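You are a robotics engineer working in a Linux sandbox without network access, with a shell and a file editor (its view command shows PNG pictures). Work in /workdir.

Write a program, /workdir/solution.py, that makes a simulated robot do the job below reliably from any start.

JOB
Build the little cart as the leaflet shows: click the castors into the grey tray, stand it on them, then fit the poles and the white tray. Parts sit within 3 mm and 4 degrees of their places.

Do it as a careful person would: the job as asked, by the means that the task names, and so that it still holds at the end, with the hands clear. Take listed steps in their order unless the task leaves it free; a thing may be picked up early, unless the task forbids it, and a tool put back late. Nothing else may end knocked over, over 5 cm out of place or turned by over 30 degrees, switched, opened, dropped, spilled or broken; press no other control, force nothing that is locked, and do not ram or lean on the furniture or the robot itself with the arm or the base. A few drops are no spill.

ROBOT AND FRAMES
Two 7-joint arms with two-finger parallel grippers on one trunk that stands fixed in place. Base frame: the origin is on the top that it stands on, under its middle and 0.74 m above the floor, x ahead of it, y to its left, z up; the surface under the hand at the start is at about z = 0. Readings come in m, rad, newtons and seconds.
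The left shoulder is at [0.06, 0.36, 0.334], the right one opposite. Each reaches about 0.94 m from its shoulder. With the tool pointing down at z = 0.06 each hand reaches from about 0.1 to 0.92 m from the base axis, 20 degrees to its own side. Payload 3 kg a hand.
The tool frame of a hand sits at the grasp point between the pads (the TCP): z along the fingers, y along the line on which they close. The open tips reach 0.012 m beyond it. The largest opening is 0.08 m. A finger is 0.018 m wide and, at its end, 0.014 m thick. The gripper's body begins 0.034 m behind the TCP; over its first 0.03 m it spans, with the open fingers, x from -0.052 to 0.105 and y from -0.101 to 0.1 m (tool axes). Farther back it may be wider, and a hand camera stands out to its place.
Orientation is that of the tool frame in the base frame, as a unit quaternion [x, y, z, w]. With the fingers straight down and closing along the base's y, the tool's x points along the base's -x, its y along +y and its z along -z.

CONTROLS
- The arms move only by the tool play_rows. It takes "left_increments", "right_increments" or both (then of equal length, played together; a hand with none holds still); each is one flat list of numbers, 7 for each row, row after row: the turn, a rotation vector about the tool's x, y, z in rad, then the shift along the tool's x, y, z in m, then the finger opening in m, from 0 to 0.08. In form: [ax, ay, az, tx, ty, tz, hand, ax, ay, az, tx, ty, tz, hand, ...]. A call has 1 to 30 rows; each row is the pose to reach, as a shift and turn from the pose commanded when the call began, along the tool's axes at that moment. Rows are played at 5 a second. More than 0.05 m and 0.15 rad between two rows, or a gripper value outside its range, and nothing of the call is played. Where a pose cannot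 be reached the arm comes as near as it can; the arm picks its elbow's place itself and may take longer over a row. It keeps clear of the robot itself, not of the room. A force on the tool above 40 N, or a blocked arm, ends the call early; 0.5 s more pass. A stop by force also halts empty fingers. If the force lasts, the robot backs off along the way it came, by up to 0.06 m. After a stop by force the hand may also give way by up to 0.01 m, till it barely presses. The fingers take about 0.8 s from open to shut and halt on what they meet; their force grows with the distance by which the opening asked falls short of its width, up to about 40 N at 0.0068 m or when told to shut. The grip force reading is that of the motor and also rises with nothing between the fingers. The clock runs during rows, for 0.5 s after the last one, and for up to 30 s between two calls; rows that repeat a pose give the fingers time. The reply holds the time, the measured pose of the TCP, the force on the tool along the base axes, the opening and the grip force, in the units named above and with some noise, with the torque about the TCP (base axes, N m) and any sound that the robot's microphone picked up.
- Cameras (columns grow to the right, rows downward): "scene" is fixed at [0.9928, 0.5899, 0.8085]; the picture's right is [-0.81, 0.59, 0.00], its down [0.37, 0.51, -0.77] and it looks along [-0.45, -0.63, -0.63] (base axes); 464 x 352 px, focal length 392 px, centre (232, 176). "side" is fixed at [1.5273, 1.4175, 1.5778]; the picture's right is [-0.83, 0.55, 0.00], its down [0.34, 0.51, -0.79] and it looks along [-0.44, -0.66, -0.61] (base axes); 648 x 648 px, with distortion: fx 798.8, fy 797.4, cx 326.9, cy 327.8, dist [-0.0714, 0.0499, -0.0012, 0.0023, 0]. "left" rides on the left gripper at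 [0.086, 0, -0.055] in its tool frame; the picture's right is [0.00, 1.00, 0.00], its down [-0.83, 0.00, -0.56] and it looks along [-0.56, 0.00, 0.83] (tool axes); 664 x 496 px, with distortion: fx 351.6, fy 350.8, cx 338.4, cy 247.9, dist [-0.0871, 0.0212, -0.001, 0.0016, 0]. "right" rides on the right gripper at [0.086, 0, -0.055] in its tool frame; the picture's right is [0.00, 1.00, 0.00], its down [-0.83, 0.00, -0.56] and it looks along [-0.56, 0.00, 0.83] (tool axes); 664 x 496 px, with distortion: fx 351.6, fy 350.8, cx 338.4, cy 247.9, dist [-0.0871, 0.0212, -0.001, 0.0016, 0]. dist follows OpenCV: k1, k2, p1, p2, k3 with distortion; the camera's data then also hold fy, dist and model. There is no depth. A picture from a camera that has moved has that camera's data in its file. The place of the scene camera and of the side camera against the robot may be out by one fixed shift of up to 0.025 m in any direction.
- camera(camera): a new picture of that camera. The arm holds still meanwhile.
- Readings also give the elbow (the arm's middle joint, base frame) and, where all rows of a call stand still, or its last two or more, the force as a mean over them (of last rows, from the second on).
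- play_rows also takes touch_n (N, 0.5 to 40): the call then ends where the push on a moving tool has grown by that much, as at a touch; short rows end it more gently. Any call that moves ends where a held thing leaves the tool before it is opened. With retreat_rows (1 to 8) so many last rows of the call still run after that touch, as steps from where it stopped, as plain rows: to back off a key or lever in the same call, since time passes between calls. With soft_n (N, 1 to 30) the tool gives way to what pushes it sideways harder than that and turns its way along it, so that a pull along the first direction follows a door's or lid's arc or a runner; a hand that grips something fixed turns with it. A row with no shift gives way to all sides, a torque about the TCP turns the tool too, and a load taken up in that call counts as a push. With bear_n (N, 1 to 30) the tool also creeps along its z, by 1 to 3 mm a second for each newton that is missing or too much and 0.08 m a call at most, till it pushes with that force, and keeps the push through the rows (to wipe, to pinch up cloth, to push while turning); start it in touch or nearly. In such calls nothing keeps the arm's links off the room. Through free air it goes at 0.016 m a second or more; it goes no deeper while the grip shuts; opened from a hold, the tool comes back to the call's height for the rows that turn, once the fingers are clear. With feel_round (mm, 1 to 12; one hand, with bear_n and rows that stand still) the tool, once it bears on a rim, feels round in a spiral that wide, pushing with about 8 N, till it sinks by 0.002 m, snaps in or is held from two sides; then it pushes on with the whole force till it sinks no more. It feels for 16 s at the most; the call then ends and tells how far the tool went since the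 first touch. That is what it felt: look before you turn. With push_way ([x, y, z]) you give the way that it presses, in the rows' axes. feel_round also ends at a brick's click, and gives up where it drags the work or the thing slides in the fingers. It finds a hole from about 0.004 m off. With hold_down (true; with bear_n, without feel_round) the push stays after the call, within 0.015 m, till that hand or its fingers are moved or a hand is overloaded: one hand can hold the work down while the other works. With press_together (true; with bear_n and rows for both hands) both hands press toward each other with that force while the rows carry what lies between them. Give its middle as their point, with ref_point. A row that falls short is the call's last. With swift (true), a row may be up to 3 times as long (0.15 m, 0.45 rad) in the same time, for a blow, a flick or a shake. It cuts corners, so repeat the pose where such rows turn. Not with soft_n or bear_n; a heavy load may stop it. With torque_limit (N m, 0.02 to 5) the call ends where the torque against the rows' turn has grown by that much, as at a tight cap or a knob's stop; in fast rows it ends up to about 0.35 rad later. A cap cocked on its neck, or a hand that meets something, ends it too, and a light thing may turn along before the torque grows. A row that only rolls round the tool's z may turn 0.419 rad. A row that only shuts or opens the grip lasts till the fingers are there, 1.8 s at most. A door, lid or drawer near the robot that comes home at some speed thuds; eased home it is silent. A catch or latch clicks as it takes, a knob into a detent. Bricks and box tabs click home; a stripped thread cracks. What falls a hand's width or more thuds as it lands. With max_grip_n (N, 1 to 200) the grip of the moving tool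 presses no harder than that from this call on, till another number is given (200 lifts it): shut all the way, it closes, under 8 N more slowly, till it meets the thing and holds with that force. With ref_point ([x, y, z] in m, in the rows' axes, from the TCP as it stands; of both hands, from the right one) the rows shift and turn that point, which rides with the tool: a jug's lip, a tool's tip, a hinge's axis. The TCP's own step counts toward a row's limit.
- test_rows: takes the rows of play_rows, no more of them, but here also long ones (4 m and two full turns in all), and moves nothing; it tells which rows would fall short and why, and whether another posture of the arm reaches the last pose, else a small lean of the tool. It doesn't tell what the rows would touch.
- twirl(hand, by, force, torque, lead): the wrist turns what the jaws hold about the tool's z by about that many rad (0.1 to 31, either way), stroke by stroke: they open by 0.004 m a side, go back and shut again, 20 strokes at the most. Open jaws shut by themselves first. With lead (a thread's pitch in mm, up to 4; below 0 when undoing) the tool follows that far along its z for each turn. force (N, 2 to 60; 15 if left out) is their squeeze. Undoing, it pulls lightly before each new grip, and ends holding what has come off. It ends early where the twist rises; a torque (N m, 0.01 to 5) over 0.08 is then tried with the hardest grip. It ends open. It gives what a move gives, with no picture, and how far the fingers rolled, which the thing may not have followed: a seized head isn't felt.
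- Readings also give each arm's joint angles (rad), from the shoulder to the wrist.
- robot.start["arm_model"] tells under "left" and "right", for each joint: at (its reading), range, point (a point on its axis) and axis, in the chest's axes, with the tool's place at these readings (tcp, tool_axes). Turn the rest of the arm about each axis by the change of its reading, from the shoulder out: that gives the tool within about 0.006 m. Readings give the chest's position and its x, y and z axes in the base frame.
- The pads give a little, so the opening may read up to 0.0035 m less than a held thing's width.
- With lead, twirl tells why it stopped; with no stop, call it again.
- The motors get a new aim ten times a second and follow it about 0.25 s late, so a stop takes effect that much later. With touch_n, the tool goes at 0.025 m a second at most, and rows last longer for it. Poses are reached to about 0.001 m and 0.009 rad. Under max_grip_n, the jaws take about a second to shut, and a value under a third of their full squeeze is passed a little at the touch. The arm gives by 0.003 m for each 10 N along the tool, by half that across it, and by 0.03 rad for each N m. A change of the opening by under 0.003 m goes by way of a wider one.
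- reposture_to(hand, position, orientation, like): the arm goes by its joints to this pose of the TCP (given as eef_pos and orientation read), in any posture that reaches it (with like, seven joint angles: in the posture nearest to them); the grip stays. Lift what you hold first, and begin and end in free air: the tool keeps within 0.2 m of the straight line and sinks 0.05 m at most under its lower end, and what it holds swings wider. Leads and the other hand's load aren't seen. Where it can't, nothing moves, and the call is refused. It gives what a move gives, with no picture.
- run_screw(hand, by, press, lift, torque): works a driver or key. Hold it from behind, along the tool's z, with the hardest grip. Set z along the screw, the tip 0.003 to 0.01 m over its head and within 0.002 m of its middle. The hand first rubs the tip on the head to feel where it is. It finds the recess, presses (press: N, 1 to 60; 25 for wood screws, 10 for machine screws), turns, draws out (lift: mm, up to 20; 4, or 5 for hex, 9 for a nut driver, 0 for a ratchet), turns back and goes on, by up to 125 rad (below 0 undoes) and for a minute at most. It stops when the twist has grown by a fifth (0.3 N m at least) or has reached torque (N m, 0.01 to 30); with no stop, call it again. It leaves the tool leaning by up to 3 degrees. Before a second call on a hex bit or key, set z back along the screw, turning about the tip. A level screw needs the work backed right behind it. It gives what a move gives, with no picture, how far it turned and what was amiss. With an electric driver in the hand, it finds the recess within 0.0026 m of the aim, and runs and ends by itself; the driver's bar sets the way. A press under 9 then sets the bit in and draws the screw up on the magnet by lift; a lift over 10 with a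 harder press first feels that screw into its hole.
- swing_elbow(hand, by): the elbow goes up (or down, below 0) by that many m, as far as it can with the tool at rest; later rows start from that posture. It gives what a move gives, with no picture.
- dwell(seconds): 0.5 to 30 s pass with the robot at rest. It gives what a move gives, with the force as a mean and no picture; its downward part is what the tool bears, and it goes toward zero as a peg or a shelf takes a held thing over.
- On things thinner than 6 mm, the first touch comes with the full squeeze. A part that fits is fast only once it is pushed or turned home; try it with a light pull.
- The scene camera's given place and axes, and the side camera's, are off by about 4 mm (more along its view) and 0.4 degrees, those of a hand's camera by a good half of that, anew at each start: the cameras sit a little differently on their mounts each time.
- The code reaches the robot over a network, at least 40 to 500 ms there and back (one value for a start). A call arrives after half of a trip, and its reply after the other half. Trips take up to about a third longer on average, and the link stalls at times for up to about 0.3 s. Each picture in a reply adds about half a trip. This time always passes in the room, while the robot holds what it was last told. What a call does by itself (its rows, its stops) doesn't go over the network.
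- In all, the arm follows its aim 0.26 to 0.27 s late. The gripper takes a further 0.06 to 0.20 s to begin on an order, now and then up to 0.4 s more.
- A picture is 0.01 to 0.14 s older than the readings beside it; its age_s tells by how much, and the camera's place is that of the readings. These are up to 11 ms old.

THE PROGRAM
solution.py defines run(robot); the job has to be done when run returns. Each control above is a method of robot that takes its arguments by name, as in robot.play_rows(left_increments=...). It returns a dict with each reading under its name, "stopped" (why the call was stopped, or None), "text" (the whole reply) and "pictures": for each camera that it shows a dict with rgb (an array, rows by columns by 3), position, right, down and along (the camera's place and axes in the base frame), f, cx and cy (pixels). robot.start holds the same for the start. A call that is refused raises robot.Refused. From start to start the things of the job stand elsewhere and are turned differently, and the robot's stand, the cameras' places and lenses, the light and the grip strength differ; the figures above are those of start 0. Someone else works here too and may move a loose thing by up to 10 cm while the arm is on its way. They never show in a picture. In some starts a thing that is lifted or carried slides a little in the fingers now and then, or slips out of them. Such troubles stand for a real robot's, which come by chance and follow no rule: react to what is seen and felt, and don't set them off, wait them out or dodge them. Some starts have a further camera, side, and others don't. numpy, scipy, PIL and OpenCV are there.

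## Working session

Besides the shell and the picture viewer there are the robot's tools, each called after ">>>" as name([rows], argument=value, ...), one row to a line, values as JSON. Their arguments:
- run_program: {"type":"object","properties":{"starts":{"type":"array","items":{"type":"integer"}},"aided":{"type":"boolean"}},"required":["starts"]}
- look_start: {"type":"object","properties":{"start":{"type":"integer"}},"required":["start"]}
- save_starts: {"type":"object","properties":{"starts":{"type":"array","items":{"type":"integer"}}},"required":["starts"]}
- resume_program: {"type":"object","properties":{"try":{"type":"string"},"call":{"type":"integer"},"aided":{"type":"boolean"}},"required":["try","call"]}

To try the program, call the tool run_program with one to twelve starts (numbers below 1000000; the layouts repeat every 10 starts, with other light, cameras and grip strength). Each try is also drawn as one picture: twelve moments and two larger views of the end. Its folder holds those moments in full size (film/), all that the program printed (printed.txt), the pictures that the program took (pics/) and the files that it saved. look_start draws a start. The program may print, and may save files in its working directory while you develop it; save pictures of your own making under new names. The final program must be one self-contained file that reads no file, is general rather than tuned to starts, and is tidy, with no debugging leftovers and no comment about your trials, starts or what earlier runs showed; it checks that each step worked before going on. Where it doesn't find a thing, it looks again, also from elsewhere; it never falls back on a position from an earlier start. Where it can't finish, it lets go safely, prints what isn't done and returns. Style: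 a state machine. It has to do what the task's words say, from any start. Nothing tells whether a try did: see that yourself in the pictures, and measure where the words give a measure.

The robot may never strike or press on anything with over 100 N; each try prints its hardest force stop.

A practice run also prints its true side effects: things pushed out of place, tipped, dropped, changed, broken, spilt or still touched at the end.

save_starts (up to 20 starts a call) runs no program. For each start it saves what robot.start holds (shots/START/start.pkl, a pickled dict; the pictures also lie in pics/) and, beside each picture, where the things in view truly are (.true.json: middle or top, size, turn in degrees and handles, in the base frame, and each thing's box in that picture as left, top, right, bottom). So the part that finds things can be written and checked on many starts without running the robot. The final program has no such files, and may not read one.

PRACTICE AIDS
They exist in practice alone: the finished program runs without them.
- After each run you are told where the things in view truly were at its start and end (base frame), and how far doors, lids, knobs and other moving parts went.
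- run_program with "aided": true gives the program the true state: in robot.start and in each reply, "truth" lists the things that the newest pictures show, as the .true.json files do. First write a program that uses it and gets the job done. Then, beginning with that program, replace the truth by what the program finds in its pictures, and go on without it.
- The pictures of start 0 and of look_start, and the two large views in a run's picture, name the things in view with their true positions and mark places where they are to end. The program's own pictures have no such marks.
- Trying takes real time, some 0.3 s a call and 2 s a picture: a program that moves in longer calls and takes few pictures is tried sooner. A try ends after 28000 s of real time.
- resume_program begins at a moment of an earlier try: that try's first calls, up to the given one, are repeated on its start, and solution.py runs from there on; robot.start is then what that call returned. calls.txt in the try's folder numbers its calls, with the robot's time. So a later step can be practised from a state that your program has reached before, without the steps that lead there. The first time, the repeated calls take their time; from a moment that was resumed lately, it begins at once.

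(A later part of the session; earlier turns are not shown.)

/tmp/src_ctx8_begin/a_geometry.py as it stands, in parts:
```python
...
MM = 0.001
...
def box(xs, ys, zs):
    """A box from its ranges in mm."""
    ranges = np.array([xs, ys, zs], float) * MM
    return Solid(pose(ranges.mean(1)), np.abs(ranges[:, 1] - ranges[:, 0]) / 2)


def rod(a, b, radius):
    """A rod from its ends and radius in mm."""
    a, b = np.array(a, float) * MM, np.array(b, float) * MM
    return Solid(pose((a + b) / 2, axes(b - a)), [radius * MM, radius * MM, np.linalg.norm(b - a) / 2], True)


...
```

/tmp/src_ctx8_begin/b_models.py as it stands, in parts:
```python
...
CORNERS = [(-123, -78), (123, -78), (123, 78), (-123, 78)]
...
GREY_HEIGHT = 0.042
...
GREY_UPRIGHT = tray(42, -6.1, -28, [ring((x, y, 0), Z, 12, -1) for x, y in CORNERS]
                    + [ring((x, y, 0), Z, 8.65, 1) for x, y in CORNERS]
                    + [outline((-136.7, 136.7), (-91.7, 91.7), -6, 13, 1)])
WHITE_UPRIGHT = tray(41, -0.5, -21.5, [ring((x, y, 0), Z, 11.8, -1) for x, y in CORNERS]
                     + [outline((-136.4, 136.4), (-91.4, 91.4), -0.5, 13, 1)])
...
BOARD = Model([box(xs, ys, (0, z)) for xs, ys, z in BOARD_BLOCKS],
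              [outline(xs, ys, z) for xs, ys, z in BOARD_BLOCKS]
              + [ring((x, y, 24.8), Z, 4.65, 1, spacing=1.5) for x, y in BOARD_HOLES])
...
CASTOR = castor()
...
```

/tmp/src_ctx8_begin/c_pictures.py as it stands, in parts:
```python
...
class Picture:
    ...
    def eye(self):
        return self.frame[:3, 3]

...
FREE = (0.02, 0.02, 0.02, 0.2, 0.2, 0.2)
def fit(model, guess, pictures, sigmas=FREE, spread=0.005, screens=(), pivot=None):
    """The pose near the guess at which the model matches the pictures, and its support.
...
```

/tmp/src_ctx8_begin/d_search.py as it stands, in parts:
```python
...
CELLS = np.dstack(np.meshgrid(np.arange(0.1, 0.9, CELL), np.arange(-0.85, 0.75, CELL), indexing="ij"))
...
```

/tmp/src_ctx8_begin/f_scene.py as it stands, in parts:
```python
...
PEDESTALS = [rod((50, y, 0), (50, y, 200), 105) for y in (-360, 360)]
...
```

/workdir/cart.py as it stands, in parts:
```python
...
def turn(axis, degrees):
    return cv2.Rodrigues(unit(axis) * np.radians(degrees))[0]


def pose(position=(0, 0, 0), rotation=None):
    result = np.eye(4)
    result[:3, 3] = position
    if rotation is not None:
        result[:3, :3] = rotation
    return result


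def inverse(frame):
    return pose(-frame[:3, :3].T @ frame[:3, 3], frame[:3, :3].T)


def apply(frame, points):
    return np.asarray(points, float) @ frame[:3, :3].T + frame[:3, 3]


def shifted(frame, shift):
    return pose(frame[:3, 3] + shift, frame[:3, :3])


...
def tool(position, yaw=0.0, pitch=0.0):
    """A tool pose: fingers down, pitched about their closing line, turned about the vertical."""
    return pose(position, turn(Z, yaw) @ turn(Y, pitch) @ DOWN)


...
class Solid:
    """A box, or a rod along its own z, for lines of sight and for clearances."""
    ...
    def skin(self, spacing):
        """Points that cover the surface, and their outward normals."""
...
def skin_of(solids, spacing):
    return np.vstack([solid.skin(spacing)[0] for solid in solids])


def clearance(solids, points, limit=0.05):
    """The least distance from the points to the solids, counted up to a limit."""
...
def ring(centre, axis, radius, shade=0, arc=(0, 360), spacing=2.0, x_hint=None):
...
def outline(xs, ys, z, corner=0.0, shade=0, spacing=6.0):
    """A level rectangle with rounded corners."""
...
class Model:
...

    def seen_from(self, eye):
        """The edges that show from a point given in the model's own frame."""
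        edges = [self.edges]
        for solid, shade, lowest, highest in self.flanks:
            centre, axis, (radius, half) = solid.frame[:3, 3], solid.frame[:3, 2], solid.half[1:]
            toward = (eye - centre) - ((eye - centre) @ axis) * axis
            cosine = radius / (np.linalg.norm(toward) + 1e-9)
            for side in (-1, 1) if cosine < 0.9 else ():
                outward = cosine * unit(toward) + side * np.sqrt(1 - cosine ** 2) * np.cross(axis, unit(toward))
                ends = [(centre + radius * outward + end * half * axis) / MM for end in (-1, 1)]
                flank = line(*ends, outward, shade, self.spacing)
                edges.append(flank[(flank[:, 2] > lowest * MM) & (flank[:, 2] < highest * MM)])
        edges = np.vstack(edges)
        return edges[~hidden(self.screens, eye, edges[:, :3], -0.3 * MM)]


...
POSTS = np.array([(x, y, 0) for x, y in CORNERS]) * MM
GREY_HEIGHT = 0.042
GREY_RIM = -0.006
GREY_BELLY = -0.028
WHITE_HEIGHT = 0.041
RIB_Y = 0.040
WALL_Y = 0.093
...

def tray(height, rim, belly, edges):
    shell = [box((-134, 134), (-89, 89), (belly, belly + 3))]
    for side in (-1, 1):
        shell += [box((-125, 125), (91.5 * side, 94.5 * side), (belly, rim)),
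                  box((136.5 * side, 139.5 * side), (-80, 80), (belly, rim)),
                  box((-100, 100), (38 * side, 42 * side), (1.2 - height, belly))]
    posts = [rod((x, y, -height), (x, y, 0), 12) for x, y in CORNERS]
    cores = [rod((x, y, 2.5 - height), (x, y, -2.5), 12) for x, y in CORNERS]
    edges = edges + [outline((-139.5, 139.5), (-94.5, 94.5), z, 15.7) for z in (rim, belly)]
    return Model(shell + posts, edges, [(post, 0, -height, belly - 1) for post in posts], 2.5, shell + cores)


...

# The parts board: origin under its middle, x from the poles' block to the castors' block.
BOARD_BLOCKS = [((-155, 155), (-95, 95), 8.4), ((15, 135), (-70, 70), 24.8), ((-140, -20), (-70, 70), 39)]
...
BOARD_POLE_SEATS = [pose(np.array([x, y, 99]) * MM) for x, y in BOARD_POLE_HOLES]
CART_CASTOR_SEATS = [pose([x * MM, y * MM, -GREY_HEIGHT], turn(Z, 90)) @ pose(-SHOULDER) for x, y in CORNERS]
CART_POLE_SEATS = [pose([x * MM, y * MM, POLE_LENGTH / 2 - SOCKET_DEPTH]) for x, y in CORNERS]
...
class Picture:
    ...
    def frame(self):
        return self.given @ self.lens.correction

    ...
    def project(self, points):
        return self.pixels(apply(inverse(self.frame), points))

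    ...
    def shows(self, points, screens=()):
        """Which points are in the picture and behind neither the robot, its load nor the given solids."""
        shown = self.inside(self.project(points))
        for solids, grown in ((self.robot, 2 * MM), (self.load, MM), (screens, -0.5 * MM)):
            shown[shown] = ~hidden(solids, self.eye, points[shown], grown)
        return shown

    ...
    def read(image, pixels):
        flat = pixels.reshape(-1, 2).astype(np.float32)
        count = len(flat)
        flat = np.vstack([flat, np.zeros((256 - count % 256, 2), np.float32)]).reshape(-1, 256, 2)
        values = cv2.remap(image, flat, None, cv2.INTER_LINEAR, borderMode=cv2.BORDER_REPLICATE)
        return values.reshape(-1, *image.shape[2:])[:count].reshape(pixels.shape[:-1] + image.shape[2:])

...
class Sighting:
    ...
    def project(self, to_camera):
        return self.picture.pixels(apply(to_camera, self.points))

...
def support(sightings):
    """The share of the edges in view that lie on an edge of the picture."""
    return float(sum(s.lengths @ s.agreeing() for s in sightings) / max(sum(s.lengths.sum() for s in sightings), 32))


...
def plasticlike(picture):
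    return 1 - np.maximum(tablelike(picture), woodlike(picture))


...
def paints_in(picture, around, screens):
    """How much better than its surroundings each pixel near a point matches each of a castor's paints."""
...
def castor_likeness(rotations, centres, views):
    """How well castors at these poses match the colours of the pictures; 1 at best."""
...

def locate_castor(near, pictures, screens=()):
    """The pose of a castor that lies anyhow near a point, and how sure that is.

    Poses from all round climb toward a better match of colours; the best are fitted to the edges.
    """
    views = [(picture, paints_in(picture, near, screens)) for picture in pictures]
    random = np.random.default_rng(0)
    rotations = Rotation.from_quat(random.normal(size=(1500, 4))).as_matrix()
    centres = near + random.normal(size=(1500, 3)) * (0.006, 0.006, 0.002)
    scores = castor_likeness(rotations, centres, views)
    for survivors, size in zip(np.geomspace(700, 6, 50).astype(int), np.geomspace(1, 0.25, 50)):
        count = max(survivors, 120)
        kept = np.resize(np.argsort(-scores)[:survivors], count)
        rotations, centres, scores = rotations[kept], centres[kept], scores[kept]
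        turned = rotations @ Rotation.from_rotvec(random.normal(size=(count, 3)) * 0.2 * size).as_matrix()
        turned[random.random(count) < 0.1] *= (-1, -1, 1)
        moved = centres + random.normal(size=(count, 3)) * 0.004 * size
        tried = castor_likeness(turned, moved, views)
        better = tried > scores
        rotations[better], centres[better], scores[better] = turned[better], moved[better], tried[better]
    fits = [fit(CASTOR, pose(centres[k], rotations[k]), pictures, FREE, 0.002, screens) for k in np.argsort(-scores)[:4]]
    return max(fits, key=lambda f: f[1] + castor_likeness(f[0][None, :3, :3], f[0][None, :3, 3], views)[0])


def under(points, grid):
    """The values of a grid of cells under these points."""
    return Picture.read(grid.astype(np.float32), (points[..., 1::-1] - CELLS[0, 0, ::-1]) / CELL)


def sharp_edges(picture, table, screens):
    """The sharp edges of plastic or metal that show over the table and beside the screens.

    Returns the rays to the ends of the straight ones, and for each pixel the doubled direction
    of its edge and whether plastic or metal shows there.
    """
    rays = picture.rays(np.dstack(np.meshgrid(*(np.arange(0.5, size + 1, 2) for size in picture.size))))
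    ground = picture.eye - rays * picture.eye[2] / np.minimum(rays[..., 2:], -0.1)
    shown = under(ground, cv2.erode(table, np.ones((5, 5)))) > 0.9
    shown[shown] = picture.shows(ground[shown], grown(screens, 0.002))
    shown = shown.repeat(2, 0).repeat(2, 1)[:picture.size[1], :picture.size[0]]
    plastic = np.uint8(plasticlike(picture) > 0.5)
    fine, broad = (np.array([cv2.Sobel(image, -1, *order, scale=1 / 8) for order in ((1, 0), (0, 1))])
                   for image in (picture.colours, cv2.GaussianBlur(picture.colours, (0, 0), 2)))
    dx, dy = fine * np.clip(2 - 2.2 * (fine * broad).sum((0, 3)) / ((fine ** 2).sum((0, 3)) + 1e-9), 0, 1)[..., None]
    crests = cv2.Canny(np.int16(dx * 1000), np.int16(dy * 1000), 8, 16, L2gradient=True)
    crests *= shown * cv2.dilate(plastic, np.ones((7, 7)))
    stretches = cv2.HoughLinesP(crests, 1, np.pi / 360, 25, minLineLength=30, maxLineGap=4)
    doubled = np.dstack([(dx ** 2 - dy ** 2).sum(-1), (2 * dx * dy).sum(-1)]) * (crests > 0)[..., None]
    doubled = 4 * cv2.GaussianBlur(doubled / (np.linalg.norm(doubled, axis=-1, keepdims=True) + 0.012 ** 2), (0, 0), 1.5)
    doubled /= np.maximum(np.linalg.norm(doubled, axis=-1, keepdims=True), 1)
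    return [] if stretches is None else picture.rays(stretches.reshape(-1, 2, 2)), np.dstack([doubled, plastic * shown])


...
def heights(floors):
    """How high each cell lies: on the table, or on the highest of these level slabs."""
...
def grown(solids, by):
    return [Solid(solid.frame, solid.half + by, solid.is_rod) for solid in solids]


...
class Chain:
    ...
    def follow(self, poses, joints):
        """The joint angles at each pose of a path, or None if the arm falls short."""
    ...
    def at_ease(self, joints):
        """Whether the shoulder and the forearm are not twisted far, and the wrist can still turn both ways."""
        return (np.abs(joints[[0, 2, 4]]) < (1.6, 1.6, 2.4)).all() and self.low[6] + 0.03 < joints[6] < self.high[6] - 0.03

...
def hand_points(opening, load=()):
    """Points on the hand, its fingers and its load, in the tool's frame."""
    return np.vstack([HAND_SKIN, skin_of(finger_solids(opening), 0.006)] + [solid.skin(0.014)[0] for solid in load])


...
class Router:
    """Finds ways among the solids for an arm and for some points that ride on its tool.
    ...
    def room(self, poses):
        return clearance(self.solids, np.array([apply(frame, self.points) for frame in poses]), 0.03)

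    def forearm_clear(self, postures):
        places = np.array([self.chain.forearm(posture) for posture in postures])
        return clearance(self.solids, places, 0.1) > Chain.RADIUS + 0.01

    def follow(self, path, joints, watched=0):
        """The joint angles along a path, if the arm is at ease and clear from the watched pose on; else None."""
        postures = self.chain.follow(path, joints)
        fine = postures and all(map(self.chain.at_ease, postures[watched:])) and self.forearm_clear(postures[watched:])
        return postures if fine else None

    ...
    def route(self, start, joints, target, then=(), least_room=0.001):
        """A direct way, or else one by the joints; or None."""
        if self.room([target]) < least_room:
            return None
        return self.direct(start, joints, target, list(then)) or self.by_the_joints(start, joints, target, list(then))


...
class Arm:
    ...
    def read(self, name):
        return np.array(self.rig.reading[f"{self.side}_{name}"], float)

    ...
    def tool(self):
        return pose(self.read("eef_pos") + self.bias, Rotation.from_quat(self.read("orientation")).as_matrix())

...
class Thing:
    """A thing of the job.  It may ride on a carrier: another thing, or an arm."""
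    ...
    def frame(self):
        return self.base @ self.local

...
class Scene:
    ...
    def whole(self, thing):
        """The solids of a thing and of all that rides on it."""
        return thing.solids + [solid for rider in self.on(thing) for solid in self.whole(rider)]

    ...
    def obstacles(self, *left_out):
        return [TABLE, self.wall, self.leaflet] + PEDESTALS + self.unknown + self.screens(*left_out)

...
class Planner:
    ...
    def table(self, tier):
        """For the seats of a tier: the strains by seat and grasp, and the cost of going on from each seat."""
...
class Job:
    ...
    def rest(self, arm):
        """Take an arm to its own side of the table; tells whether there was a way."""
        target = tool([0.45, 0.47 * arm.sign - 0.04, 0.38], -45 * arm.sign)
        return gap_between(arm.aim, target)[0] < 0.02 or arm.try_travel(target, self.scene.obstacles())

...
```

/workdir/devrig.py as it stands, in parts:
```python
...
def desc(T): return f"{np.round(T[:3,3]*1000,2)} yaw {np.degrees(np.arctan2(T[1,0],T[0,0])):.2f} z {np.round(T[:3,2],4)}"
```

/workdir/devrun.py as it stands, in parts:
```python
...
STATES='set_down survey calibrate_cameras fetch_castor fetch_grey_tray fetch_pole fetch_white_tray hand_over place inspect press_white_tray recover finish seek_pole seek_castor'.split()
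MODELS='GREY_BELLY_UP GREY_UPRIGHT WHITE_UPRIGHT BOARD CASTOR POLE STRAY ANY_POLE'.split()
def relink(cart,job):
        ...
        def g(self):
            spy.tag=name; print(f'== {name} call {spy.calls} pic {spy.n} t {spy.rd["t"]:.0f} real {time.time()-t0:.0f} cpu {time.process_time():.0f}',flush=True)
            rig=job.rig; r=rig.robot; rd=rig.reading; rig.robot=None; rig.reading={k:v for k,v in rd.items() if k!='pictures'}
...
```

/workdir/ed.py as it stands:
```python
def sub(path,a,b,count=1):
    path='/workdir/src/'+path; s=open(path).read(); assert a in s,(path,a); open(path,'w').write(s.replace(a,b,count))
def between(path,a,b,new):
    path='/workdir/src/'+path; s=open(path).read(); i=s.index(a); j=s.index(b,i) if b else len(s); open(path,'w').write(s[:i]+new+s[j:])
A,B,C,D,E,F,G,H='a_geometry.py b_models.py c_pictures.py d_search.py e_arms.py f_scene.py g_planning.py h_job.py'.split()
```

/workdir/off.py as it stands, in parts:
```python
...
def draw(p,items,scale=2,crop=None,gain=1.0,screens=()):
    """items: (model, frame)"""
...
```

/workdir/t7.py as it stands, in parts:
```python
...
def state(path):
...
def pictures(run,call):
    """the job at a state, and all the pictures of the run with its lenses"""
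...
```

```bash
cd /workdir; cat t33.py
```

```text
from sim import *
import copy
def trial(job0,giver,frame,verbose=False):
    job=job0; sc=job.scene; grey=sc.grey; G=getattr(job,giver); K=G.other
    saved=dict(job.rig.reading); aims=(G.aim,K.aim); f0=grey.frame; res=None
    try:
        pl=Planner(sc,G,grey,rib_grasps(),[[Seat(None,frame@t) for t in (pose(),HALF_TURN)]],95,[]); best=None
        for grasp,seat in pl.options(0,grey.frame,None):
            if grasp.cost>0: continue
            a=pl.approach(grey.frame,grasp)
            if not a: continue
            T=seat.local@grasp.frame; load=hand_points(grasp.width,[s.moved(inverse(grasp.frame)) for s in pl.own])
            r=Router(G,load,pl.around,True).direct(a[0],a[1],T,[])
            if not r: continue
            job.fake.set(G,T,r.joints,0.004); G.aim=T; grey.put(seat.local,None); res=res or 'g'
            for g in sorted(wall_grasps(GREY_RIM),key=lambda g:-(grey.frame@g.frame)[2,3]):
                U=grey.frame@g.frame
                if U[2,3]<grey.centre[2]-0.02: continue
                p2=Planner(sc,K,grey,[g],[],95,[])
                ra=Router(K,hand_points(g.opening),p2.around+sc.whole(grey)).route(K.aim,K.joints,U@pose(-0.12*Z),[U])
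                if not ra or clearance(G.solids,apply(U,hand_points(g.opening)))<0.005: continue
                res='gt'; job.fake.set(G,aims[0],saved[giver+'_joint angles'],0.08); G.aim=aims[0]
                load=hand_points(g.width,[s.moved(inverse(g.frame)) for s in p2.own])
                for yaw in (0,180,90,270):
                    P=pose([0.49,-0.08,CART_HEIGHT+0.025],turn(Z,yaw))@g.frame
                    r2=Router(K,load,p2.around,True).direct(U,ra.joints,P,[])
                    if r2: return f'OK({yaw},{len(ra.stops)}) '+(f'{np.round(r.joints,1)} {np.round(ra.joints,1)} {np.round(r2.joints,1)} rows {len(r.path)} {len(r2.path)}' if verbose else '')
                job.fake.set(G,T,r.joints,0.004); G.aim=T
            job.rig.reading=saved; G.aim=aims[0]; grey.put(f0,None)
        return res or '-'
    finally:
        job.rig.reading=saved; G.aim,K.aim=aims; grey.put(f0,None)
if __name__=='__main__':
  job=layout(int(sys.argv[1]),'fetch_grey_tray')
  for a in (job.right,job.left): job.rest(a)
  giver=sys.argv[2]
  for name,roll in (('end',90),('side',0)):
    for yaw in (-30,0,30):
      for y in (-0.08,0.02):
        out=[]
        for z in ((0.18,0.22,0.26,0.3) if roll else (0.15,0.18,0.22,0.26)):
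            R=turn(Z,yaw+(180 if giver=='left' else 0))@turn(X,-90)@turn(Z,roll)
            out.append(f"{z}: {trial(job,giver,pose([0.5,y,z],R))}")
        print(giver,name,'yaw',yaw,'y',y,' '.join(out),flush=True)
```

```bash
cd /workdir; cat > t34.py <<'E'
from sim import *
job=state('029_start13/state260.pkl'); arm=job.right; sc=job.scene
print(len(sc.unknown)); sc.unknown=[]
print(desc(arm.aim),arm.joints,arm.opening,arm.width,arm.chain.at_ease(arm.joints))
R=Router(arm,hand_points(0.056),sc.obstacles())
for dz in np.arange(0,0.1,0.01): print(round(dz,2),round(R.room([shifted(arm.aim,dz*Z)]),4),end=' ')
print()
P=[shifted(arm.aim,dz*Z) for dz in np.arange(0,0.3,0.02)]
Q=arm.chain.follow(P,arm.joints); print(np.round(Q,2)[::3]); print([R.forearm_clear([q]) for q in Q])
target=tool([0.45,-0.51,0.38],45)
print(R.route(arm.aim,arm.joints,target) is not None)
for t in sc.things: print(t.kind,t.centre,clearance(t.solids,apply(arm.aim,hand_points(0.056))))
E
python t34.py; grep -n "^==\|^plan\|^[a-z_]*: " runs/029_start13/trace.txt | cut -c1-150 | sed -n 28,75p
```

```text
1
[ 619.76 -452.46  100.16] yaw -120.74 z [ 0.392  0.662 -0.639] [-0.703  0.508  0.377  2.152  1.175  0.756 -2.409] 0.062 0.0557 True
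0.0 0.0121 0.01 0.0121 0.02 0.0121 0.03 0.0121 0.04 0.0121 0.05 0.0121 0.06 0.0121 0.07 0.0121 0.08 0.0121 0.09 0.0121 
[[-0.7   0.51  0.38  2.15  1.18  0.76 -2.41]
 [-0.71  0.36  0.38  2.19  1.14  0.82 -2.3 ]
 [-0.72  0.23  0.38  2.21  1.1   0.9  -2.19]
 [-0.73  0.12  0.37  2.19  1.06  0.99 -2.08]
 [-0.75  0.02  0.37  2.15  1.02  1.09 -1.98]]
[True, True, True, True, True, True, True, True, True, True, True, True, True, True, True]
False
board [ 0.5101 -0.4022  0.0009] 0.05
grey tray [ 0.4911 -0.0856  0.0002] 0.05
white tray [0.5306 0.2649 0.0405] 0.05
castor [ 0.4025 -0.2081  0.0689] 0.05
castor [ 0.5585 -0.2091  0.0686] 0.05
castor [0.404  0.0379 0.0688] 0.05
pole [ 0.4654 -0.362   0.1001] 0.05
pole [ 0.4652 -0.4422  0.1002] 0.027360003088882166
pole [ 0.3957 -0.362   0.1005] 0.05
pole [ 0.3951 -0.442   0.1003] 0.05
castor [ 0.62   -0.4511  0.0523] 0.0159880452363842
91:plan right castor [ 0.6398 -0.5488  0.019 ] tilts 44 50 0.3 [ 0.6196 -0.4509  0.0515]
94:== place call 245 pic 56 t 620 real 812 cpu 194
100:== fetch_castor call 260 pic 57 t 640 real 837 cpu 195
101:plan right castor [ 0.62   -0.4511  0.0523] tilts 0 0 0.0 [0.56   0.0369 0.0686]
102:== fetch_castor call 260 pic 57 t 640 real 840 cpu 198
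103:plan right castor [ 0.62   -0.4511  0.0523] tilts 0 0 0.0 [0.56   0.0369 0.0686]
104:== fetch_castor call 260 pic 57 t 640 real 844 cpu 202
105:plan right castor [ 0.62   -0.4511  0.0523] tilts 20 20 0.3 [0.56   0.0369 0.0686]
106:== fetch_castor call 260 pic 57 t 640 real 846 cpu 205
107:plan right castor [ 0.62   -0.4511  0.0523] tilts 20 20 0.3 [0.56   0.0369 0.0686]
108:== fetch_castor call 260 pic 57 t 640 real 850 cpu 208
109:plan right castor [ 0.62   -0.4511  0.0523] tilts 20 20 0.3 [0.56   0.0369 0.0686]
110:== fetch_castor call 260 pic 57 t 640 real 853 cpu 211
111:plan right castor [ 0.62   -0.4511  0.0523] tilts 20 20 0.3 [0.56   0.0369 0.0686]
112:== fetch_castor call 260 pic 57 t 640 real 855 cpu 213
113:plan right castor [ 0.62   -0.4511  0.0523] tilts 40 40 0.3 [0.56   0.0369 0.0686]
114:== fetch_castor call 260 pic 57 t 640 real 859 cpu 216
115:plan right castor [ 0.62   -0.4511  0.0523] tilts 40 40 0.3 [0.56   0.0369 0.0686]
116:== fetch_castor call 260 pic 57 t 640 real 862 cpu 220
117:plan right castor [ 0.62   -0.4511  0.0523] tilts 0 0 2.0 [0.56   0.0369 0.0686]
118:== fetch_castor call 260 pic 57 t 640 real 865 cpu 223
119:plan right castor [ 0.62   -0.4511  0.0523] tilts 0 0 2.0 [0.56   0.0369 0.0686]
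120:== fetch_castor call 260 pic 57 t 640 real 868 cpu 225
121:plan right castor [ 0.62   -0.4511  0.0523] tilts 20 20 2.0 [0.56   0.0369 0.0686]
122:== fetch_castor call 260 pic 57 t 640 real 871 cpu 229
123:plan right castor [ 0.62   -0.4511  0.0523] tilts 20 20 2.0 [0.56   0.0369 0.0686]
124:== fetch_castor call 260 pic 57 t 640 real 874 cpu 231
125:plan right castor [ 0.62   -0.4511  0.0523] tilts 40 40 0.3 [0.56   0.0369 0.0686]
126:== fetch_castor call 260 pic 57 t 640 real 877 cpu 234
127:plan right castor [ 0.62   -0.4511  0.0523] tilts 40 40 2.0 [0.56   0.0369 0.0686]
128:== fetch_castor call 260 pic 57 t 640 real 884 cpu 239
129:plan right castor [ 0.62   -0.4511  0.0523] tilts 40 40 2.0 [0.56   0.0369 0.0686]
130:== fetch_castor call 260 pic 57 t 640 real 888 cpu 243
131:plan right castor [ 0.62   -0.4511  0.0523] tilts 30 15 5.0 [ 0.64   -0.55    0.0225]
132:== fetch_castor call 260 pic 57 t 640 real 921 cpu 269
133:plan right castor [ 0.62   -0.4511  0.0523] tilts 30 15 5.0 [ 0.64   -0.55    0.0225]
134:== fetch_castor call 260 pic 57 t 640 real 948 cpu 295
135:plan right castor [ 0.62   -0.4511  0.0523] tilts 30 15 5.0 [ 0.64   -0.55    0.0225]
136:== fetch_castor call 260 pic 57 t 640 real 979 cpu 326
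137:plan right castor [ 0.62   -0.4511  0.0523] tilts 30 15 5.0 [ 0.64   -0.55    0.0225]
138:== fetch_castor call 260 pic 57 t 640 real 1023 cpu 361
139:plan right castor [ 0.62   -0.4511  0.0523] tilts 50 5 5.0 [ 0.64   -0.55    0.0225]
140:== fetch_castor call 260 pic 57 t 640 real 1048 cpu 385
141:plan right castor [ 0.62   -0.4511  0.0523] tilts 28 32 5.0 [ 0.64   -0.55    0.0225]
142:== fetch_castor call 260 pic 57 t 640 real 1072 cpu 409
143:plan right castor [ 0.62   -0.4511  0.0523] tilts 44 21 5.0 [ 0.64   -0.55    0.0225]
144:== fetch_castor call 260 pic 57 t 640 real 1101 cpu 436
145:plan right castor [ 0.62   -0.4511  0.0523] tilts 36 25 5.0 [ 0.64   -0.55    0.0225]
```

```bash
cd /workdir
cat slips.py; python slips.py 026 027 028 029 2>&1 | cut -c1-200 | tail -50
```

```text
import re,sys,glob
for f in sorted(sum((glob.glob(f'runs/{p}*/trace.txt') for p in sys.argv[1:]),[])):
    kind=None; n=0; out=[]; last=None
    for l in open(f):
        if l.startswith('plan'): kind=l.split()[2][:3]; n+=1
        m=re.match(r'    hold (\d+) ([\d.]+) \[(.*?)\] ([\d.]+)',l)
        if m: last=m; continue
        if last:
            v=[float(x) for x in last.group(3).split()]
            if max(map(abs,v))>3.5: out.append(f'{n}{kind}:slid{v}/{last.group(4)}')
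            last=None
        if 'DROPPED' in l: out.append('(hook)')
        if re.match(r'^[a-z_]+: .*(slipped|left the tool)',l): out.append(f'{n}{kind}:DROP@'+l.split(':')[0]+''.join(re.findall(r'row (\d+)',l)))
    print(f.split('/')[1],n,'picks',' '.join(out))
026_start2 10 picks 
026_start3 17 picks 
027_start0 14 picks 7gre:DROP@fetch_grey_tray 13whi:DROP@fetch_white_tray
027_start3 13 picks 
027_start4 12 picks 2cas:DROP@place1 3cas:DROP@place
027_start5 4 picks 3cas:DROP@place25 4cas:slid[4.5, 0.8, -0.7]/5.5
028_start3 4 picks 
028_start5 3 picks 
028_start6 3 picks 
028_start7 11 picks 
029_start11 10 picks 4cas:DROP@fetch_castor 5cas:DROP@place5 8cas:slid[-20.2, -0.1, 17.0]/1.1 8cas:DROP@place30 9cas:slid[-16.4, -0.4, 12.5]/6.9
029_start13 42 picks 3cas:DROP@fetch_castor6 36gre:DROP@hand_over9
029_start15 12 picks 
029_start16 11 picks 
029_start8 7 picks 7gre:DROP@hand_over
029_start9 9 picks 7cas:DROP@place17 9gre:slid[4.1, -0.7, 22.4]/2.6
```

```bash
cd /workdir; grep "^==\|^plan\|^[a-z_]*: \|high\|miss\|hold" runs/029_start9/trace.txt | cut -c1-130 | sed -n 28,110p
```

```text
  high 11.1 False [-0.5  0.   0.5]
== survey call 132 pic 26 t 307 real 435 cpu 86
== fetch_castor call 143 pic 30 t 334 real 465 cpu 90
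plan right castor [ 0.5795 -0.6415  0.0196] tilts 8 15 0.3 [ 0.64   -0.55    0.0225]
== place call 165 pic 33 t 398 real 544 cpu 115
== set_down call 171 pic 33 t 408 real 562 cpu 116
  miss [ 0.4 -0.1  6.1]
  high -3.1 False [ 0.5 -0.7  0.5]
== survey call 177 pic 33 t 418 real 574 cpu 116
== fetch_castor call 187 pic 37 t 441 real 605 cpu 122
plan right castor [ 0.6386 -0.5495  0.0205] tilts 44 50 0.3 [ 0.6206 -0.4511  0.0514]
== place call 200 pic 41 t 483 real 655 cpu 133
    hold 1 0.82 [ 0.5 -0.1 -0.7] 0.2
  miss [ 0.6  0.1 16.2]
  high 9.5 False [-0.4 -1.  -0.2]
== place call 213 pic 42 t 503 real 682 cpu 136
    hold 1 0.77 [0.2 0.1 0.4] 0.8
    hold 4 0.77 [0.2 0.1 0.4] 0.8
  miss [ 0.2 -0.6 15. ]
  high 10.2 False [-0.6  0.2 -0.5]
== place call 230 pic 45 t 537 real 724 cpu 141
    hold 1 0.76 [ 0.3  0.4 -0.7] 0.4
    hold 4 0.76 [ 0.3  0.4 -0.7] 0.4
  miss [ 0.9  0.3 15.8]
  high 10.8 False [-0.2 -1.   1. ]
== place call 250 pic 48 t 579 real 781 cpu 146
    hold 1 0.75 [-0.2 -0.2  0.5] 0.4
    hold 4 0.75 [-0.2 -0.2  0.5] 0.4
  miss [ 1.  -0.  16.8]
  high 11.0 False [-0.5 -0.3  0.7]
place: the castor does not go home
== recover call 271 pic 51 t 621 real 831 cpu 151
== survey call 271 pic 51 t 621 real 831 cpu 151
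== place call 282 pic 55 t 642 real 863 cpu 156
    hold 1 0.68 [-0.1 -0.3 -0.3] 1.3
    hold 4 0.68 [-0.1 -0.3 -0.3] 1.3
    hold 36 0.68 [-0.1 -0.3 -0.3] 1.4
  miss [ 0.1  0.4 16.9]
  high 10.2 False [-0.4 -0.2 -0.1]
== place call 296 pic 57 t 695 real 939 cpu 175
    hold 1 0.67 [-0.1 -0.2 -0.4] 0.2
    hold 4 0.67 [-0.1 -0.2 -0.4] 0.2
    hold 36 0.67 [-0.1 -0.2 -0.4] 0.2
  miss [ 0.3  0.8 15.3]
  high 0.4 False [-0.1 -0.6  1. ]
== fetch_castor call 311 pic 59 t 740 real 1004 cpu 188
plan right castor [ 0.6317 -0.4504  0.0523] tilts 0 0 0.0 [0.5484 0.0407 0.0684]
== place call 324 pic 61 t 768 real 1028 cpu 190
place: the right arm stopped: stopped in row 17 (right hand): the held thing left the tool; the commanded pose is now the measured
== recover call 325 pic 61 t 772 real 1034 cpu 190
== survey call 326 pic 61 t 774 real 1036 cpu 190
== fetch_castor call 336 pic 65 t 797 real 1069 cpu 197
plan right castor [ 0.6933 -0.2935  0.0177] tilts 39 50 2.0 [0.5481 0.0411 0.0687]
== place call 357 pic 69 t 839 real 1110 cpu 202
    hold 1 0.8 [1.8 0.1 3.3] 2.7
  miss [-0.5 -0.6 17.2]
  high 0.2 True [-1.  -2.5  6.9]
== fetch_grey_tray call 366 pic 70 t 866 real 1143 cpu 204
plan right grey tray [ 0.4735 -0.0782  0.0005] tilts 0 90 0 [0.48 0.04 0.27]
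== hand_over call 386 pic 72 t 906 real 1176 cpu 206
    hold 1 0.68 [0.7 0.1 0.5] 0.4
    hold 4 0.68 [0.7 0.1 0.5] 0.4
    hold 36 0.68 [0.7 0.1 0.5] 0.4
    hold 1 0.74 [-0.1  0.6 -1.2] 0.8
    hold 4 0.74 [-0.1  0.6 -1.2] 0.8
    hold 36 0.74 [-0.1  0.6 -1.2] 0.8
== place call 399 pic 74 t 947 real 1277 cpu 219
    hold 1 0.38 [ 0.2 -0.1  1. ] 1.5
    hold 4 0.56 [ 4.1 -0.7 22.4] 2.6
    hold 36 0.56 [ 4.1 -0.7 22.4] 2.6
place: it does not show how the grey tray lies in the fingers
== recover call 413 pic 76 t 976 real 1353 cpu 231
== survey call 413 pic 76 t 976 real 1353 cpu 231
== place call 420 pic 79 t 1007 real 1406 cpu 234
place: there is no way to put the grey tray anywhere
== recover call 421 pic 79 t 1014 real 1416 cpu 234
== set_down call 421 pic 79 t 1014 real 1416 cpu 234
set_down: there is no place to put the grey tray down
== recover call 421 pic 79 t 1014 real 1416 cpu 234
== set_down call 421 pic 79 t 1014 real 1416 cpu 234
set_down: there is no place to put the grey tray down
== recover call 421 pic 79 t 1014 real 1417 cpu 234
== set_down call 421 pic 79 t 1014 real 1417 cpu 234
```

```bash
cd /workdir; rm -rf /tmp/src_ctx9_begin; cp -r src /tmp/src_ctx9_begin; cat > /tmp/e.py <<'E'
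from ed import *
sub(B,'''    def seen_from(self, eye):
        """The edges that show from a point given in the model's own frame."""
        edges = [self.edges]
''','''    def edges_toward(self, eye):
        return self.edges

    def seen_from(self, eye):
        """The edges that show from a point given in the model's own frame."""
        edges = [self.edges_toward(eye)]
''')
between(B,'def tray(height','# The parts board','''class Tray(Model):
    """A tray, which shows other edges on its open side than on its belly."""

    def __init__(self, height, rim, belly, inside, holes):
        shell = [box((-134, 134), (-89, 89), (belly, belly + 3))]
        for side in (-1, 1):
            shell += [box((-125, 125), (91.5 * side, 94.5 * side), (belly, rim)),
                      box((136.5 * side, 139.5 * side), (-80, 80), (belly, rim)),
                      box((-100, 100), (38 * side, 42 * side), (1.2 - height, belly))]
        posts = [rod((x, y, -height), (x, y, 0), 12) for x, y in CORNERS]
        cores = [rod((x, y, 2.5 - height), (x, y, -2.5), 12) for x, y in CORNERS]
        walls = [outline((-139.5, 139.5), (-94.5, 94.5), z, 15.7) for z in (rim, belly)]
        super().__init__(shell + posts, inside + walls, [(post, 0, -height, belly - 1) for post in posts], 2.5, shell + cores)
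        ribs = [outline((-99.6, 99.6), (y - 1.9, y + 1.9), 1.2 - height, 0, -1) for y in (-40, 40)]
        self.underside = np.vstack([ring((x, y, -height), Z, 12, -1) for x, y in CORNERS] + holes + ribs + walls)
        self.hull = box((-139.5, 139.5), (-94.5, 94.5), (belly, rim))
        self.height, self.rim = height * MM, rim * MM

    def edges_toward(self, eye):
        return self.edges if eye[2] > self.hull.frame[2, 3] else self.underside


GREY_TRAY = Tray(42, -6.1, -28,
                 [ring((x, y, 0), Z, radius, shade) for x, y in CORNERS for radius, shade in ((12, -1), (8.65, 1))]
                 + [outline((-136.7, 136.7), (-91.7, 91.7), -6, 13, 1)],
                 [ring((x, y, -40.6), Z, 4.2, 1, spacing=1.0) for x, y in CORNERS])
WHITE_TRAY = Tray(41, -0.5, -21.5,
                  [ring((x, y, 0), Z, 11.8, -1) for x, y in CORNERS]
                  + [outline((-136.4, 136.4), (-91.4, 91.4), -0.5, 13, 1)],
                  [ring((x, y, -41), Z, 8.65, 1) for x, y in CORNERS])

''')
sub(B,'''GREY_HEIGHT = 0.042
GREY_RIM = -0.006
GREY_BELLY = -0.028
WHITE_HEIGHT = 0.041
''','')
sub(B,'-GREY_HEIGHT]','-GREY_TRAY.height]')
E
python /tmp/e.py; grep -n "GREY_HEIGHT\|GREY_RIM\|GREY_BELLY\|WHITE_HEIGHT\|_UPRIGHT" src/*.py | cut -c1-120; grep -n "^==\|^[a-z_]*: " runs/029_start8/trace.txt | tail -32 | cut -c1-140; tail -12 runs/029_start8/printed.txt | cut -c1-300; ls runs/029_start8 | head -30
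```

```text
src/f_scene.py:7:TOP_ABOVE_CART = POLE_LENGTH - SOCKET_DEPTH - WHITE_SOCKET_DEPTH + WHITE_HEIGHT
src/f_scene.py:78:        self.grey = Thing("grey tray", GREY_BELLY_UP, pose(rotation=turn(Z, 90)) @ BELLY_UP)
src/f_scene.py:79:        self.white = Thing("white tray", WHITE_UPRIGHT)
src/f_scene.py:109:        return self.grey.model is GREY_UPRIGHT
src/f_scene.py:182:            frame, share = search(WHITE_UPRIGHT, pictures, plasticlike, height, TRAY_HALF, [pose(heig
src/f_scene.py:188:            stances = [(GREY_BELLY_UP, BELLY_UP, -GREY_BELLY)]
src/f_scene.py:190:                stances.append((GREY_UPRIGHT, pose(CART_HEIGHT * Z), CART_HEIGHT + GREY_RIM))
src/f_scene.py:195:            self.enter(white, *search(WHITE_UPRIGHT, pictures, plasticlike, WHITE_HEIGHT, TRAY_HALF,
src/f_scene.py:196:                                      [pose(WHITE_HEIGHT * Z)], [grey.centre] * (not grey.holder)), p
src/g_planning.py:53:    return [Grasp(pose([along, side * RIB_Y, -GREY_HEIGHT - 0.0015], turn(Z, yaw)), 0.03, 0.004, 30
src/h_job.py:351:        grasp = max(wall_grasps(GREY_RIM), key=lambda g: (grey.frame @ g.frame)[0, 3] - 0.01 * (grey.fr
src/h_job.py:355:        grey.model = GREY_UPRIGHT
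src/h_job.py:365:            grey.model = GREY_BELLY_UP
63:== place call 131 pic 35 t 351 real 477 cpu 84
69:== fetch_castor call 145 pic 36 t 374 real 505 cpu 86
73:== place call 156 pic 38 t 396 real 529 cpu 87
76:== place call 158 pic 39 t 400 real 541 cpu 88
82:== fetch_grey_tray call 169 pic 42 t 423 real 581 cpu 90
86:== hand_over call 188 pic 44 t 457 real 623 cpu 93
89:hand_over: the right arm stopped: stopped (right hand): the held thing left the tool; the commanded pose is now the measured one
90:== recover call 190 pic 44 t 465 real 647 cpu 99
91:== survey call 191 pic 44 t 467 real 647 cpu 99
94:survey: the grey tray is not found
95:== recover call 202 pic 48 t 493 real 681 cpu 110
96:== survey call 202 pic 48 t 493 real 681 cpu 110
99:survey: the grey tray is not found
100:== recover call 215 pic 52 t 527 real 717 cpu 122
101:== survey call 215 pic 52 t 527 real 717 cpu 122
104:survey: the grey tray is not found
105:== recover call 221 pic 54 t 554 real 739 cpu 128
106:== survey call 221 pic 54 t 554 real 739 cpu 128
109:survey: the grey tray is not found
110:== recover call 231 pic 58 t 582 real 779 cpu 140
111:== survey call 231 pic 58 t 582 real 779 cpu 140
114:survey: the grey tray is not found
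115:== recover call 241 pic 62 t 614 real 810 cpu 149
116:== survey call 241 pic 62 t 614 real 810 cpu 149
119:survey: the grey tray is not found
120:== recover call 251 pic 66 t 643 real 840 cpu 156
121:== survey call 251 pic 66 t 643 real 840 cpu 156
124:survey: the grey tray is not found
125:== recover call 257 pic 68 t 665 real 859 cpu 161
126:== survey call 257 pic 68 t 665 real 859 cpu 161
129:survey: the grey tray is not found
130:== finish call 267 pic 72 t 691 real 898 cpu 171
hand_over: the right arm stopped: stopped (right hand): the held thing left the tool; the ; survey: the grey tray is not found; survey: the grey tray is not found; survey: the grey tray is not found; survey: the grey tray is not found; survey: the grey tray is not found; survey: the grey tray is not
__pycache__
calls.txt
cart_used.py
film
film.png
log.pks
pics
printed.txt
solution.py
state0.pkl
state102.pkl
state108.pkl
state118.pkl
state131.pkl
state145.pkl
state156.pkl
state158.pkl
state169.pkl
state188.pkl
state190.pkl
state191.pkl
state202.pkl
state215.pkl
state221.pkl
state231.pkl
state241.pkl
state251.pkl
state257.pkl
state267.pkl
state30.pkl
```

```bash
cd /workdir; cat > /tmp/e.py <<'E'
from ed import *
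between(D,'def locate_castor','def under(','''def climb(judge, rotations, centres, stride, swing, flip):
    """Let poses wander toward a better score while the worse ones are given up; returns them, the best first.

    They move by about a stride and a swing (rad) at first.  The flip scales their axes to a twin that looks alike.
    """
    random, scores = np.random.default_rng(1), judge(rotations, centres)
    for survivors, size in zip(np.geomspace(700, 6, 50).astype(int), np.geomspace(1, 0.2, 50)):
        count = max(survivors, 120)
        kept = np.resize(np.argsort(-scores)[:survivors], count)
        rotations, centres, scores = rotations[kept], centres[kept], scores[kept]
        turned = rotations @ Rotation.from_rotvec(random.normal(size=(count, 3)) * swing * size).as_matrix()
        turned[random.random(count) < 0.1] *= flip
        moved = centres + random.normal(size=(count, 3)) * stride * size
        tried = judge(turned, moved)
        better = tried > scores
        rotations[better], centres[better], scores[better] = turned[better], moved[better], tried[better]
    return [pose(centres[k], rotations[k]) for k in np.argsort(-scores)]


def locate_castor(near, pictures, screens=()):
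    """The pose of a castor that lies anyhow near a point, and its support: first by its colours, then by its edges."""
    views = [(picture, paints_in(picture, near, screens)) for picture in pictures]
    random = np.random.default_rng(0)
    rotations = Rotation.from_quat(random.normal(size=(1500, 4))).as_matrix()
    centres = near + random.normal(size=(1500, 3)) * (0.006, 0.006, 0.002)
    guesses = climb(lambda r, c: castor_likeness(r, c, views), rotations, centres, 0.004, 0.2, (-1, -1, 1))
    fits = [fit(CASTOR, guess, pictures, FREE, 0.002, screens) for guess in guesses[:4]]
    return max(fits, key=lambda f: f[1] + castor_likeness(f[0][None, :3, :3], f[0][None, :3, 3], views)[0])


''')
between(D,'def sharp_edges','    plastic = np.uint8','''def over_table(picture, table, screens):
    """The pixels that look at the table, past the screens."""
    rays = picture.rays(np.dstack(np.meshgrid(*(np.arange(0.5, size + 1, 2) for size in picture.size))))
    ground = picture.eye - rays * picture.eye[2] / np.minimum(rays[..., 2:], -0.1)
    shown = under(ground, cv2.erode(table, np.ones((5, 5)))) > 0.9
    shown[shown] = picture.shows(ground[shown], grown(screens, 0.002))
    return shown.repeat(2, 0).repeat(2, 1)[:picture.size[1], :picture.size[0]]


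def locate_tray(model, feet, pictures, table, screens, floors):
    """The pose of a tray that lies or leans anyhow, and its support.  The feet are the points on which it may rest.

    Its hull is to cover as much as it can of the plastic that is not explained, and none of the
    table.  The poses that climb count their height from where they would rest on the floors.
    """
    hull, ground = model.hull, heights(floors)
    points, normals = Solid(pose(), hull.half).skin(0.022)
    areas = np.abs(normals) @ (hull.half.prod() / hull.half / np.abs(normals).sum(0))
    feet, covers = apply(inverse(hull.frame), feet), []
    for picture in pictures:
        plastic = np.clip(2 * plasticlike(picture) - 0.5, 0, 1)
        cover = cv2.GaussianBlur(np.float32(plastic * over_table(picture, table, screens) + plastic - 1), (0, 0), 3)
        cover[[0, -1]] = cover[:, [0, -1]] = 0
        covers.append(cover)

    def resting(rotations, centres):
        spots = feet @ rotations.transpose(0, 2, 1) + centres[:, None] * (1, 1, 0)
        return centres * (1, 1, 0) + Z * ((under(spots, ground) - spots[..., 2]).max(1) + centres[:, 2].clip(0))[:, None]

    def judge(rotations, centres):
        spots = points @ rotations.transpose(0, 2, 1) + resting(rotations, centres)[:, None]
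        outward, total = normals @ rotations.transpose(0, 2, 1), 0
        for picture, cover in zip(pictures, covers):
            sights = picture.eye - spots
            seen = areas * (sights * outward).sum(-1).clip(0) / np.linalg.norm(sights, axis=-1) ** 3
            total = total + (seen * picture.read(cover, picture.project(spots))).sum(1)
        return total * np.exp(-np.abs(centres[:, 2]))

    random, spots = np.random.default_rng(0), np.insert(CELLS[table > 0], 2, 0.03, 1)
    weights = sum(p.read(cover, p.project(spots)) for p, cover in zip(pictures, covers)).clip(0.01) ** 2
    centres = spots[random.choice(len(spots), 3000, p=weights / weights.sum())]
    centres[:, 2] = random.uniform(-0.5, 0.2, 3000).clip(0)
    leans = np.column_stack([random.uniform(-np.pi, np.pi, 3000), random.normal(0, 0.2, 3000),
                             random.normal(0, 0.5, 3000) + np.pi * random.integers(2, size=3000)])
    fits = []
    for guess in climb(judge, Rotation.from_euler("ZYX", leans).as_matrix(), centres, 0.015, 0.12, (1, -1, -1))[:3]:
        middle = pose(resting(guess[None, :3, :3], guess[None, :3, 3])[0], guess[:3, :3])
        for side in (0, 180):
            rough, _ = fit(model, middle @ pose(rotation=turn(X, side)) @ inverse(hull.frame), pictures, FREE, 0.008, screens)
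            fits.append(fit(model, rough, pictures, FREE, 0.004, screens))
    return max(fits, key=lambda found: found[1])


def sharp_edges(picture, table, screens):
    """The sharp edges of plastic or metal that show over the table and beside the screens.

    Returns the rays to the ends of the straight ones, and for each pixel the doubled direction
    of its edge and whether plastic or metal shows there.
    """
    shown = over_table(picture, table, screens)
''')

sub(F,'+ WHITE_HEIGHT','+ WHITE_TRAY.height')
sub(F,'GREY_BELLY_UP, pose(rot','GREY_TRAY, pose(rot')
sub(F,'Thing("white tray", WHITE_UPRIGHT)','Thing("white tray", WHITE_TRAY)')
sub(G,'-GREY_HEIGHT - 0.0015','-GREY_TRAY.height - 0.0015')
E
python /tmp/e.py
python - <<'E'
s=open('/workdir/devrun.py').read()
s=s.replace("MODELS='GREY_BELLY_UP GREY_UPRIGHT WHITE_UPRIGHT BOARD","MODELS='GREY_TRAY WHITE_TRAY BOARD")
s=s.replace("""    sc=job.scene
    for t in sc.things""","""    sc=job.scene; sc.grey.model,sc.white.model=cart.GREY_TRAY,cart.WHITE_TRAY
    for t in sc.things""")
open('/workdir/devrun.py','w').write(s)
E
cat > t35.py <<'E'
from t7 import *
job,pics=pictures('029_start8',191); sc=job.scene; g=sc.grey
ims=[]
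for a,b in ((44,48),(48,52),(52,54),(54,58)):
    P=pics[a:b]; t=time.time()
    feet=apply(inverse(g.frame),skin_of(sc.whole(g),0.03))
    screens=[s for th in sc.things if th not in (sc.board,g) and th.carrier is not g for s in th.solids]+[sc.leaflet]+PEDESTALS
    fr,sh=locate_tray(g.model,feet,P,sc.table,screens,sc.board.solids+[sc.white.model.hull.moved(sc.white.frame)])
    print(len(feet),desc(fr),round(sh,2),round(time.time()-t,1))
    if a==44: ims=[draw(p,[(g.model,fr)],1) for p in P]
cv2.imwrite('v/a.png',np.vstack([np.hstack(ims[:2]),np.hstack(ims[2:])]))
E
python t35.py
```

```text
848 [430.99   7.26  17.17] yaw 80.97 z [ 0.022  0.125 -0.992] 0.63 16.2
848 [426.76  12.15  36.25] yaw 82.86 z [-0.049  0.254 -0.966] 0.4 17.8
848 [430.79   7.46  17.74] yaw -98.97 z [ 0.023  0.126 -0.992] 0.7 9.0
848 [427.75   4.6   61.19] yaw 80.68 z [-0.136 -0.001  0.991] 0.39 16.4
```

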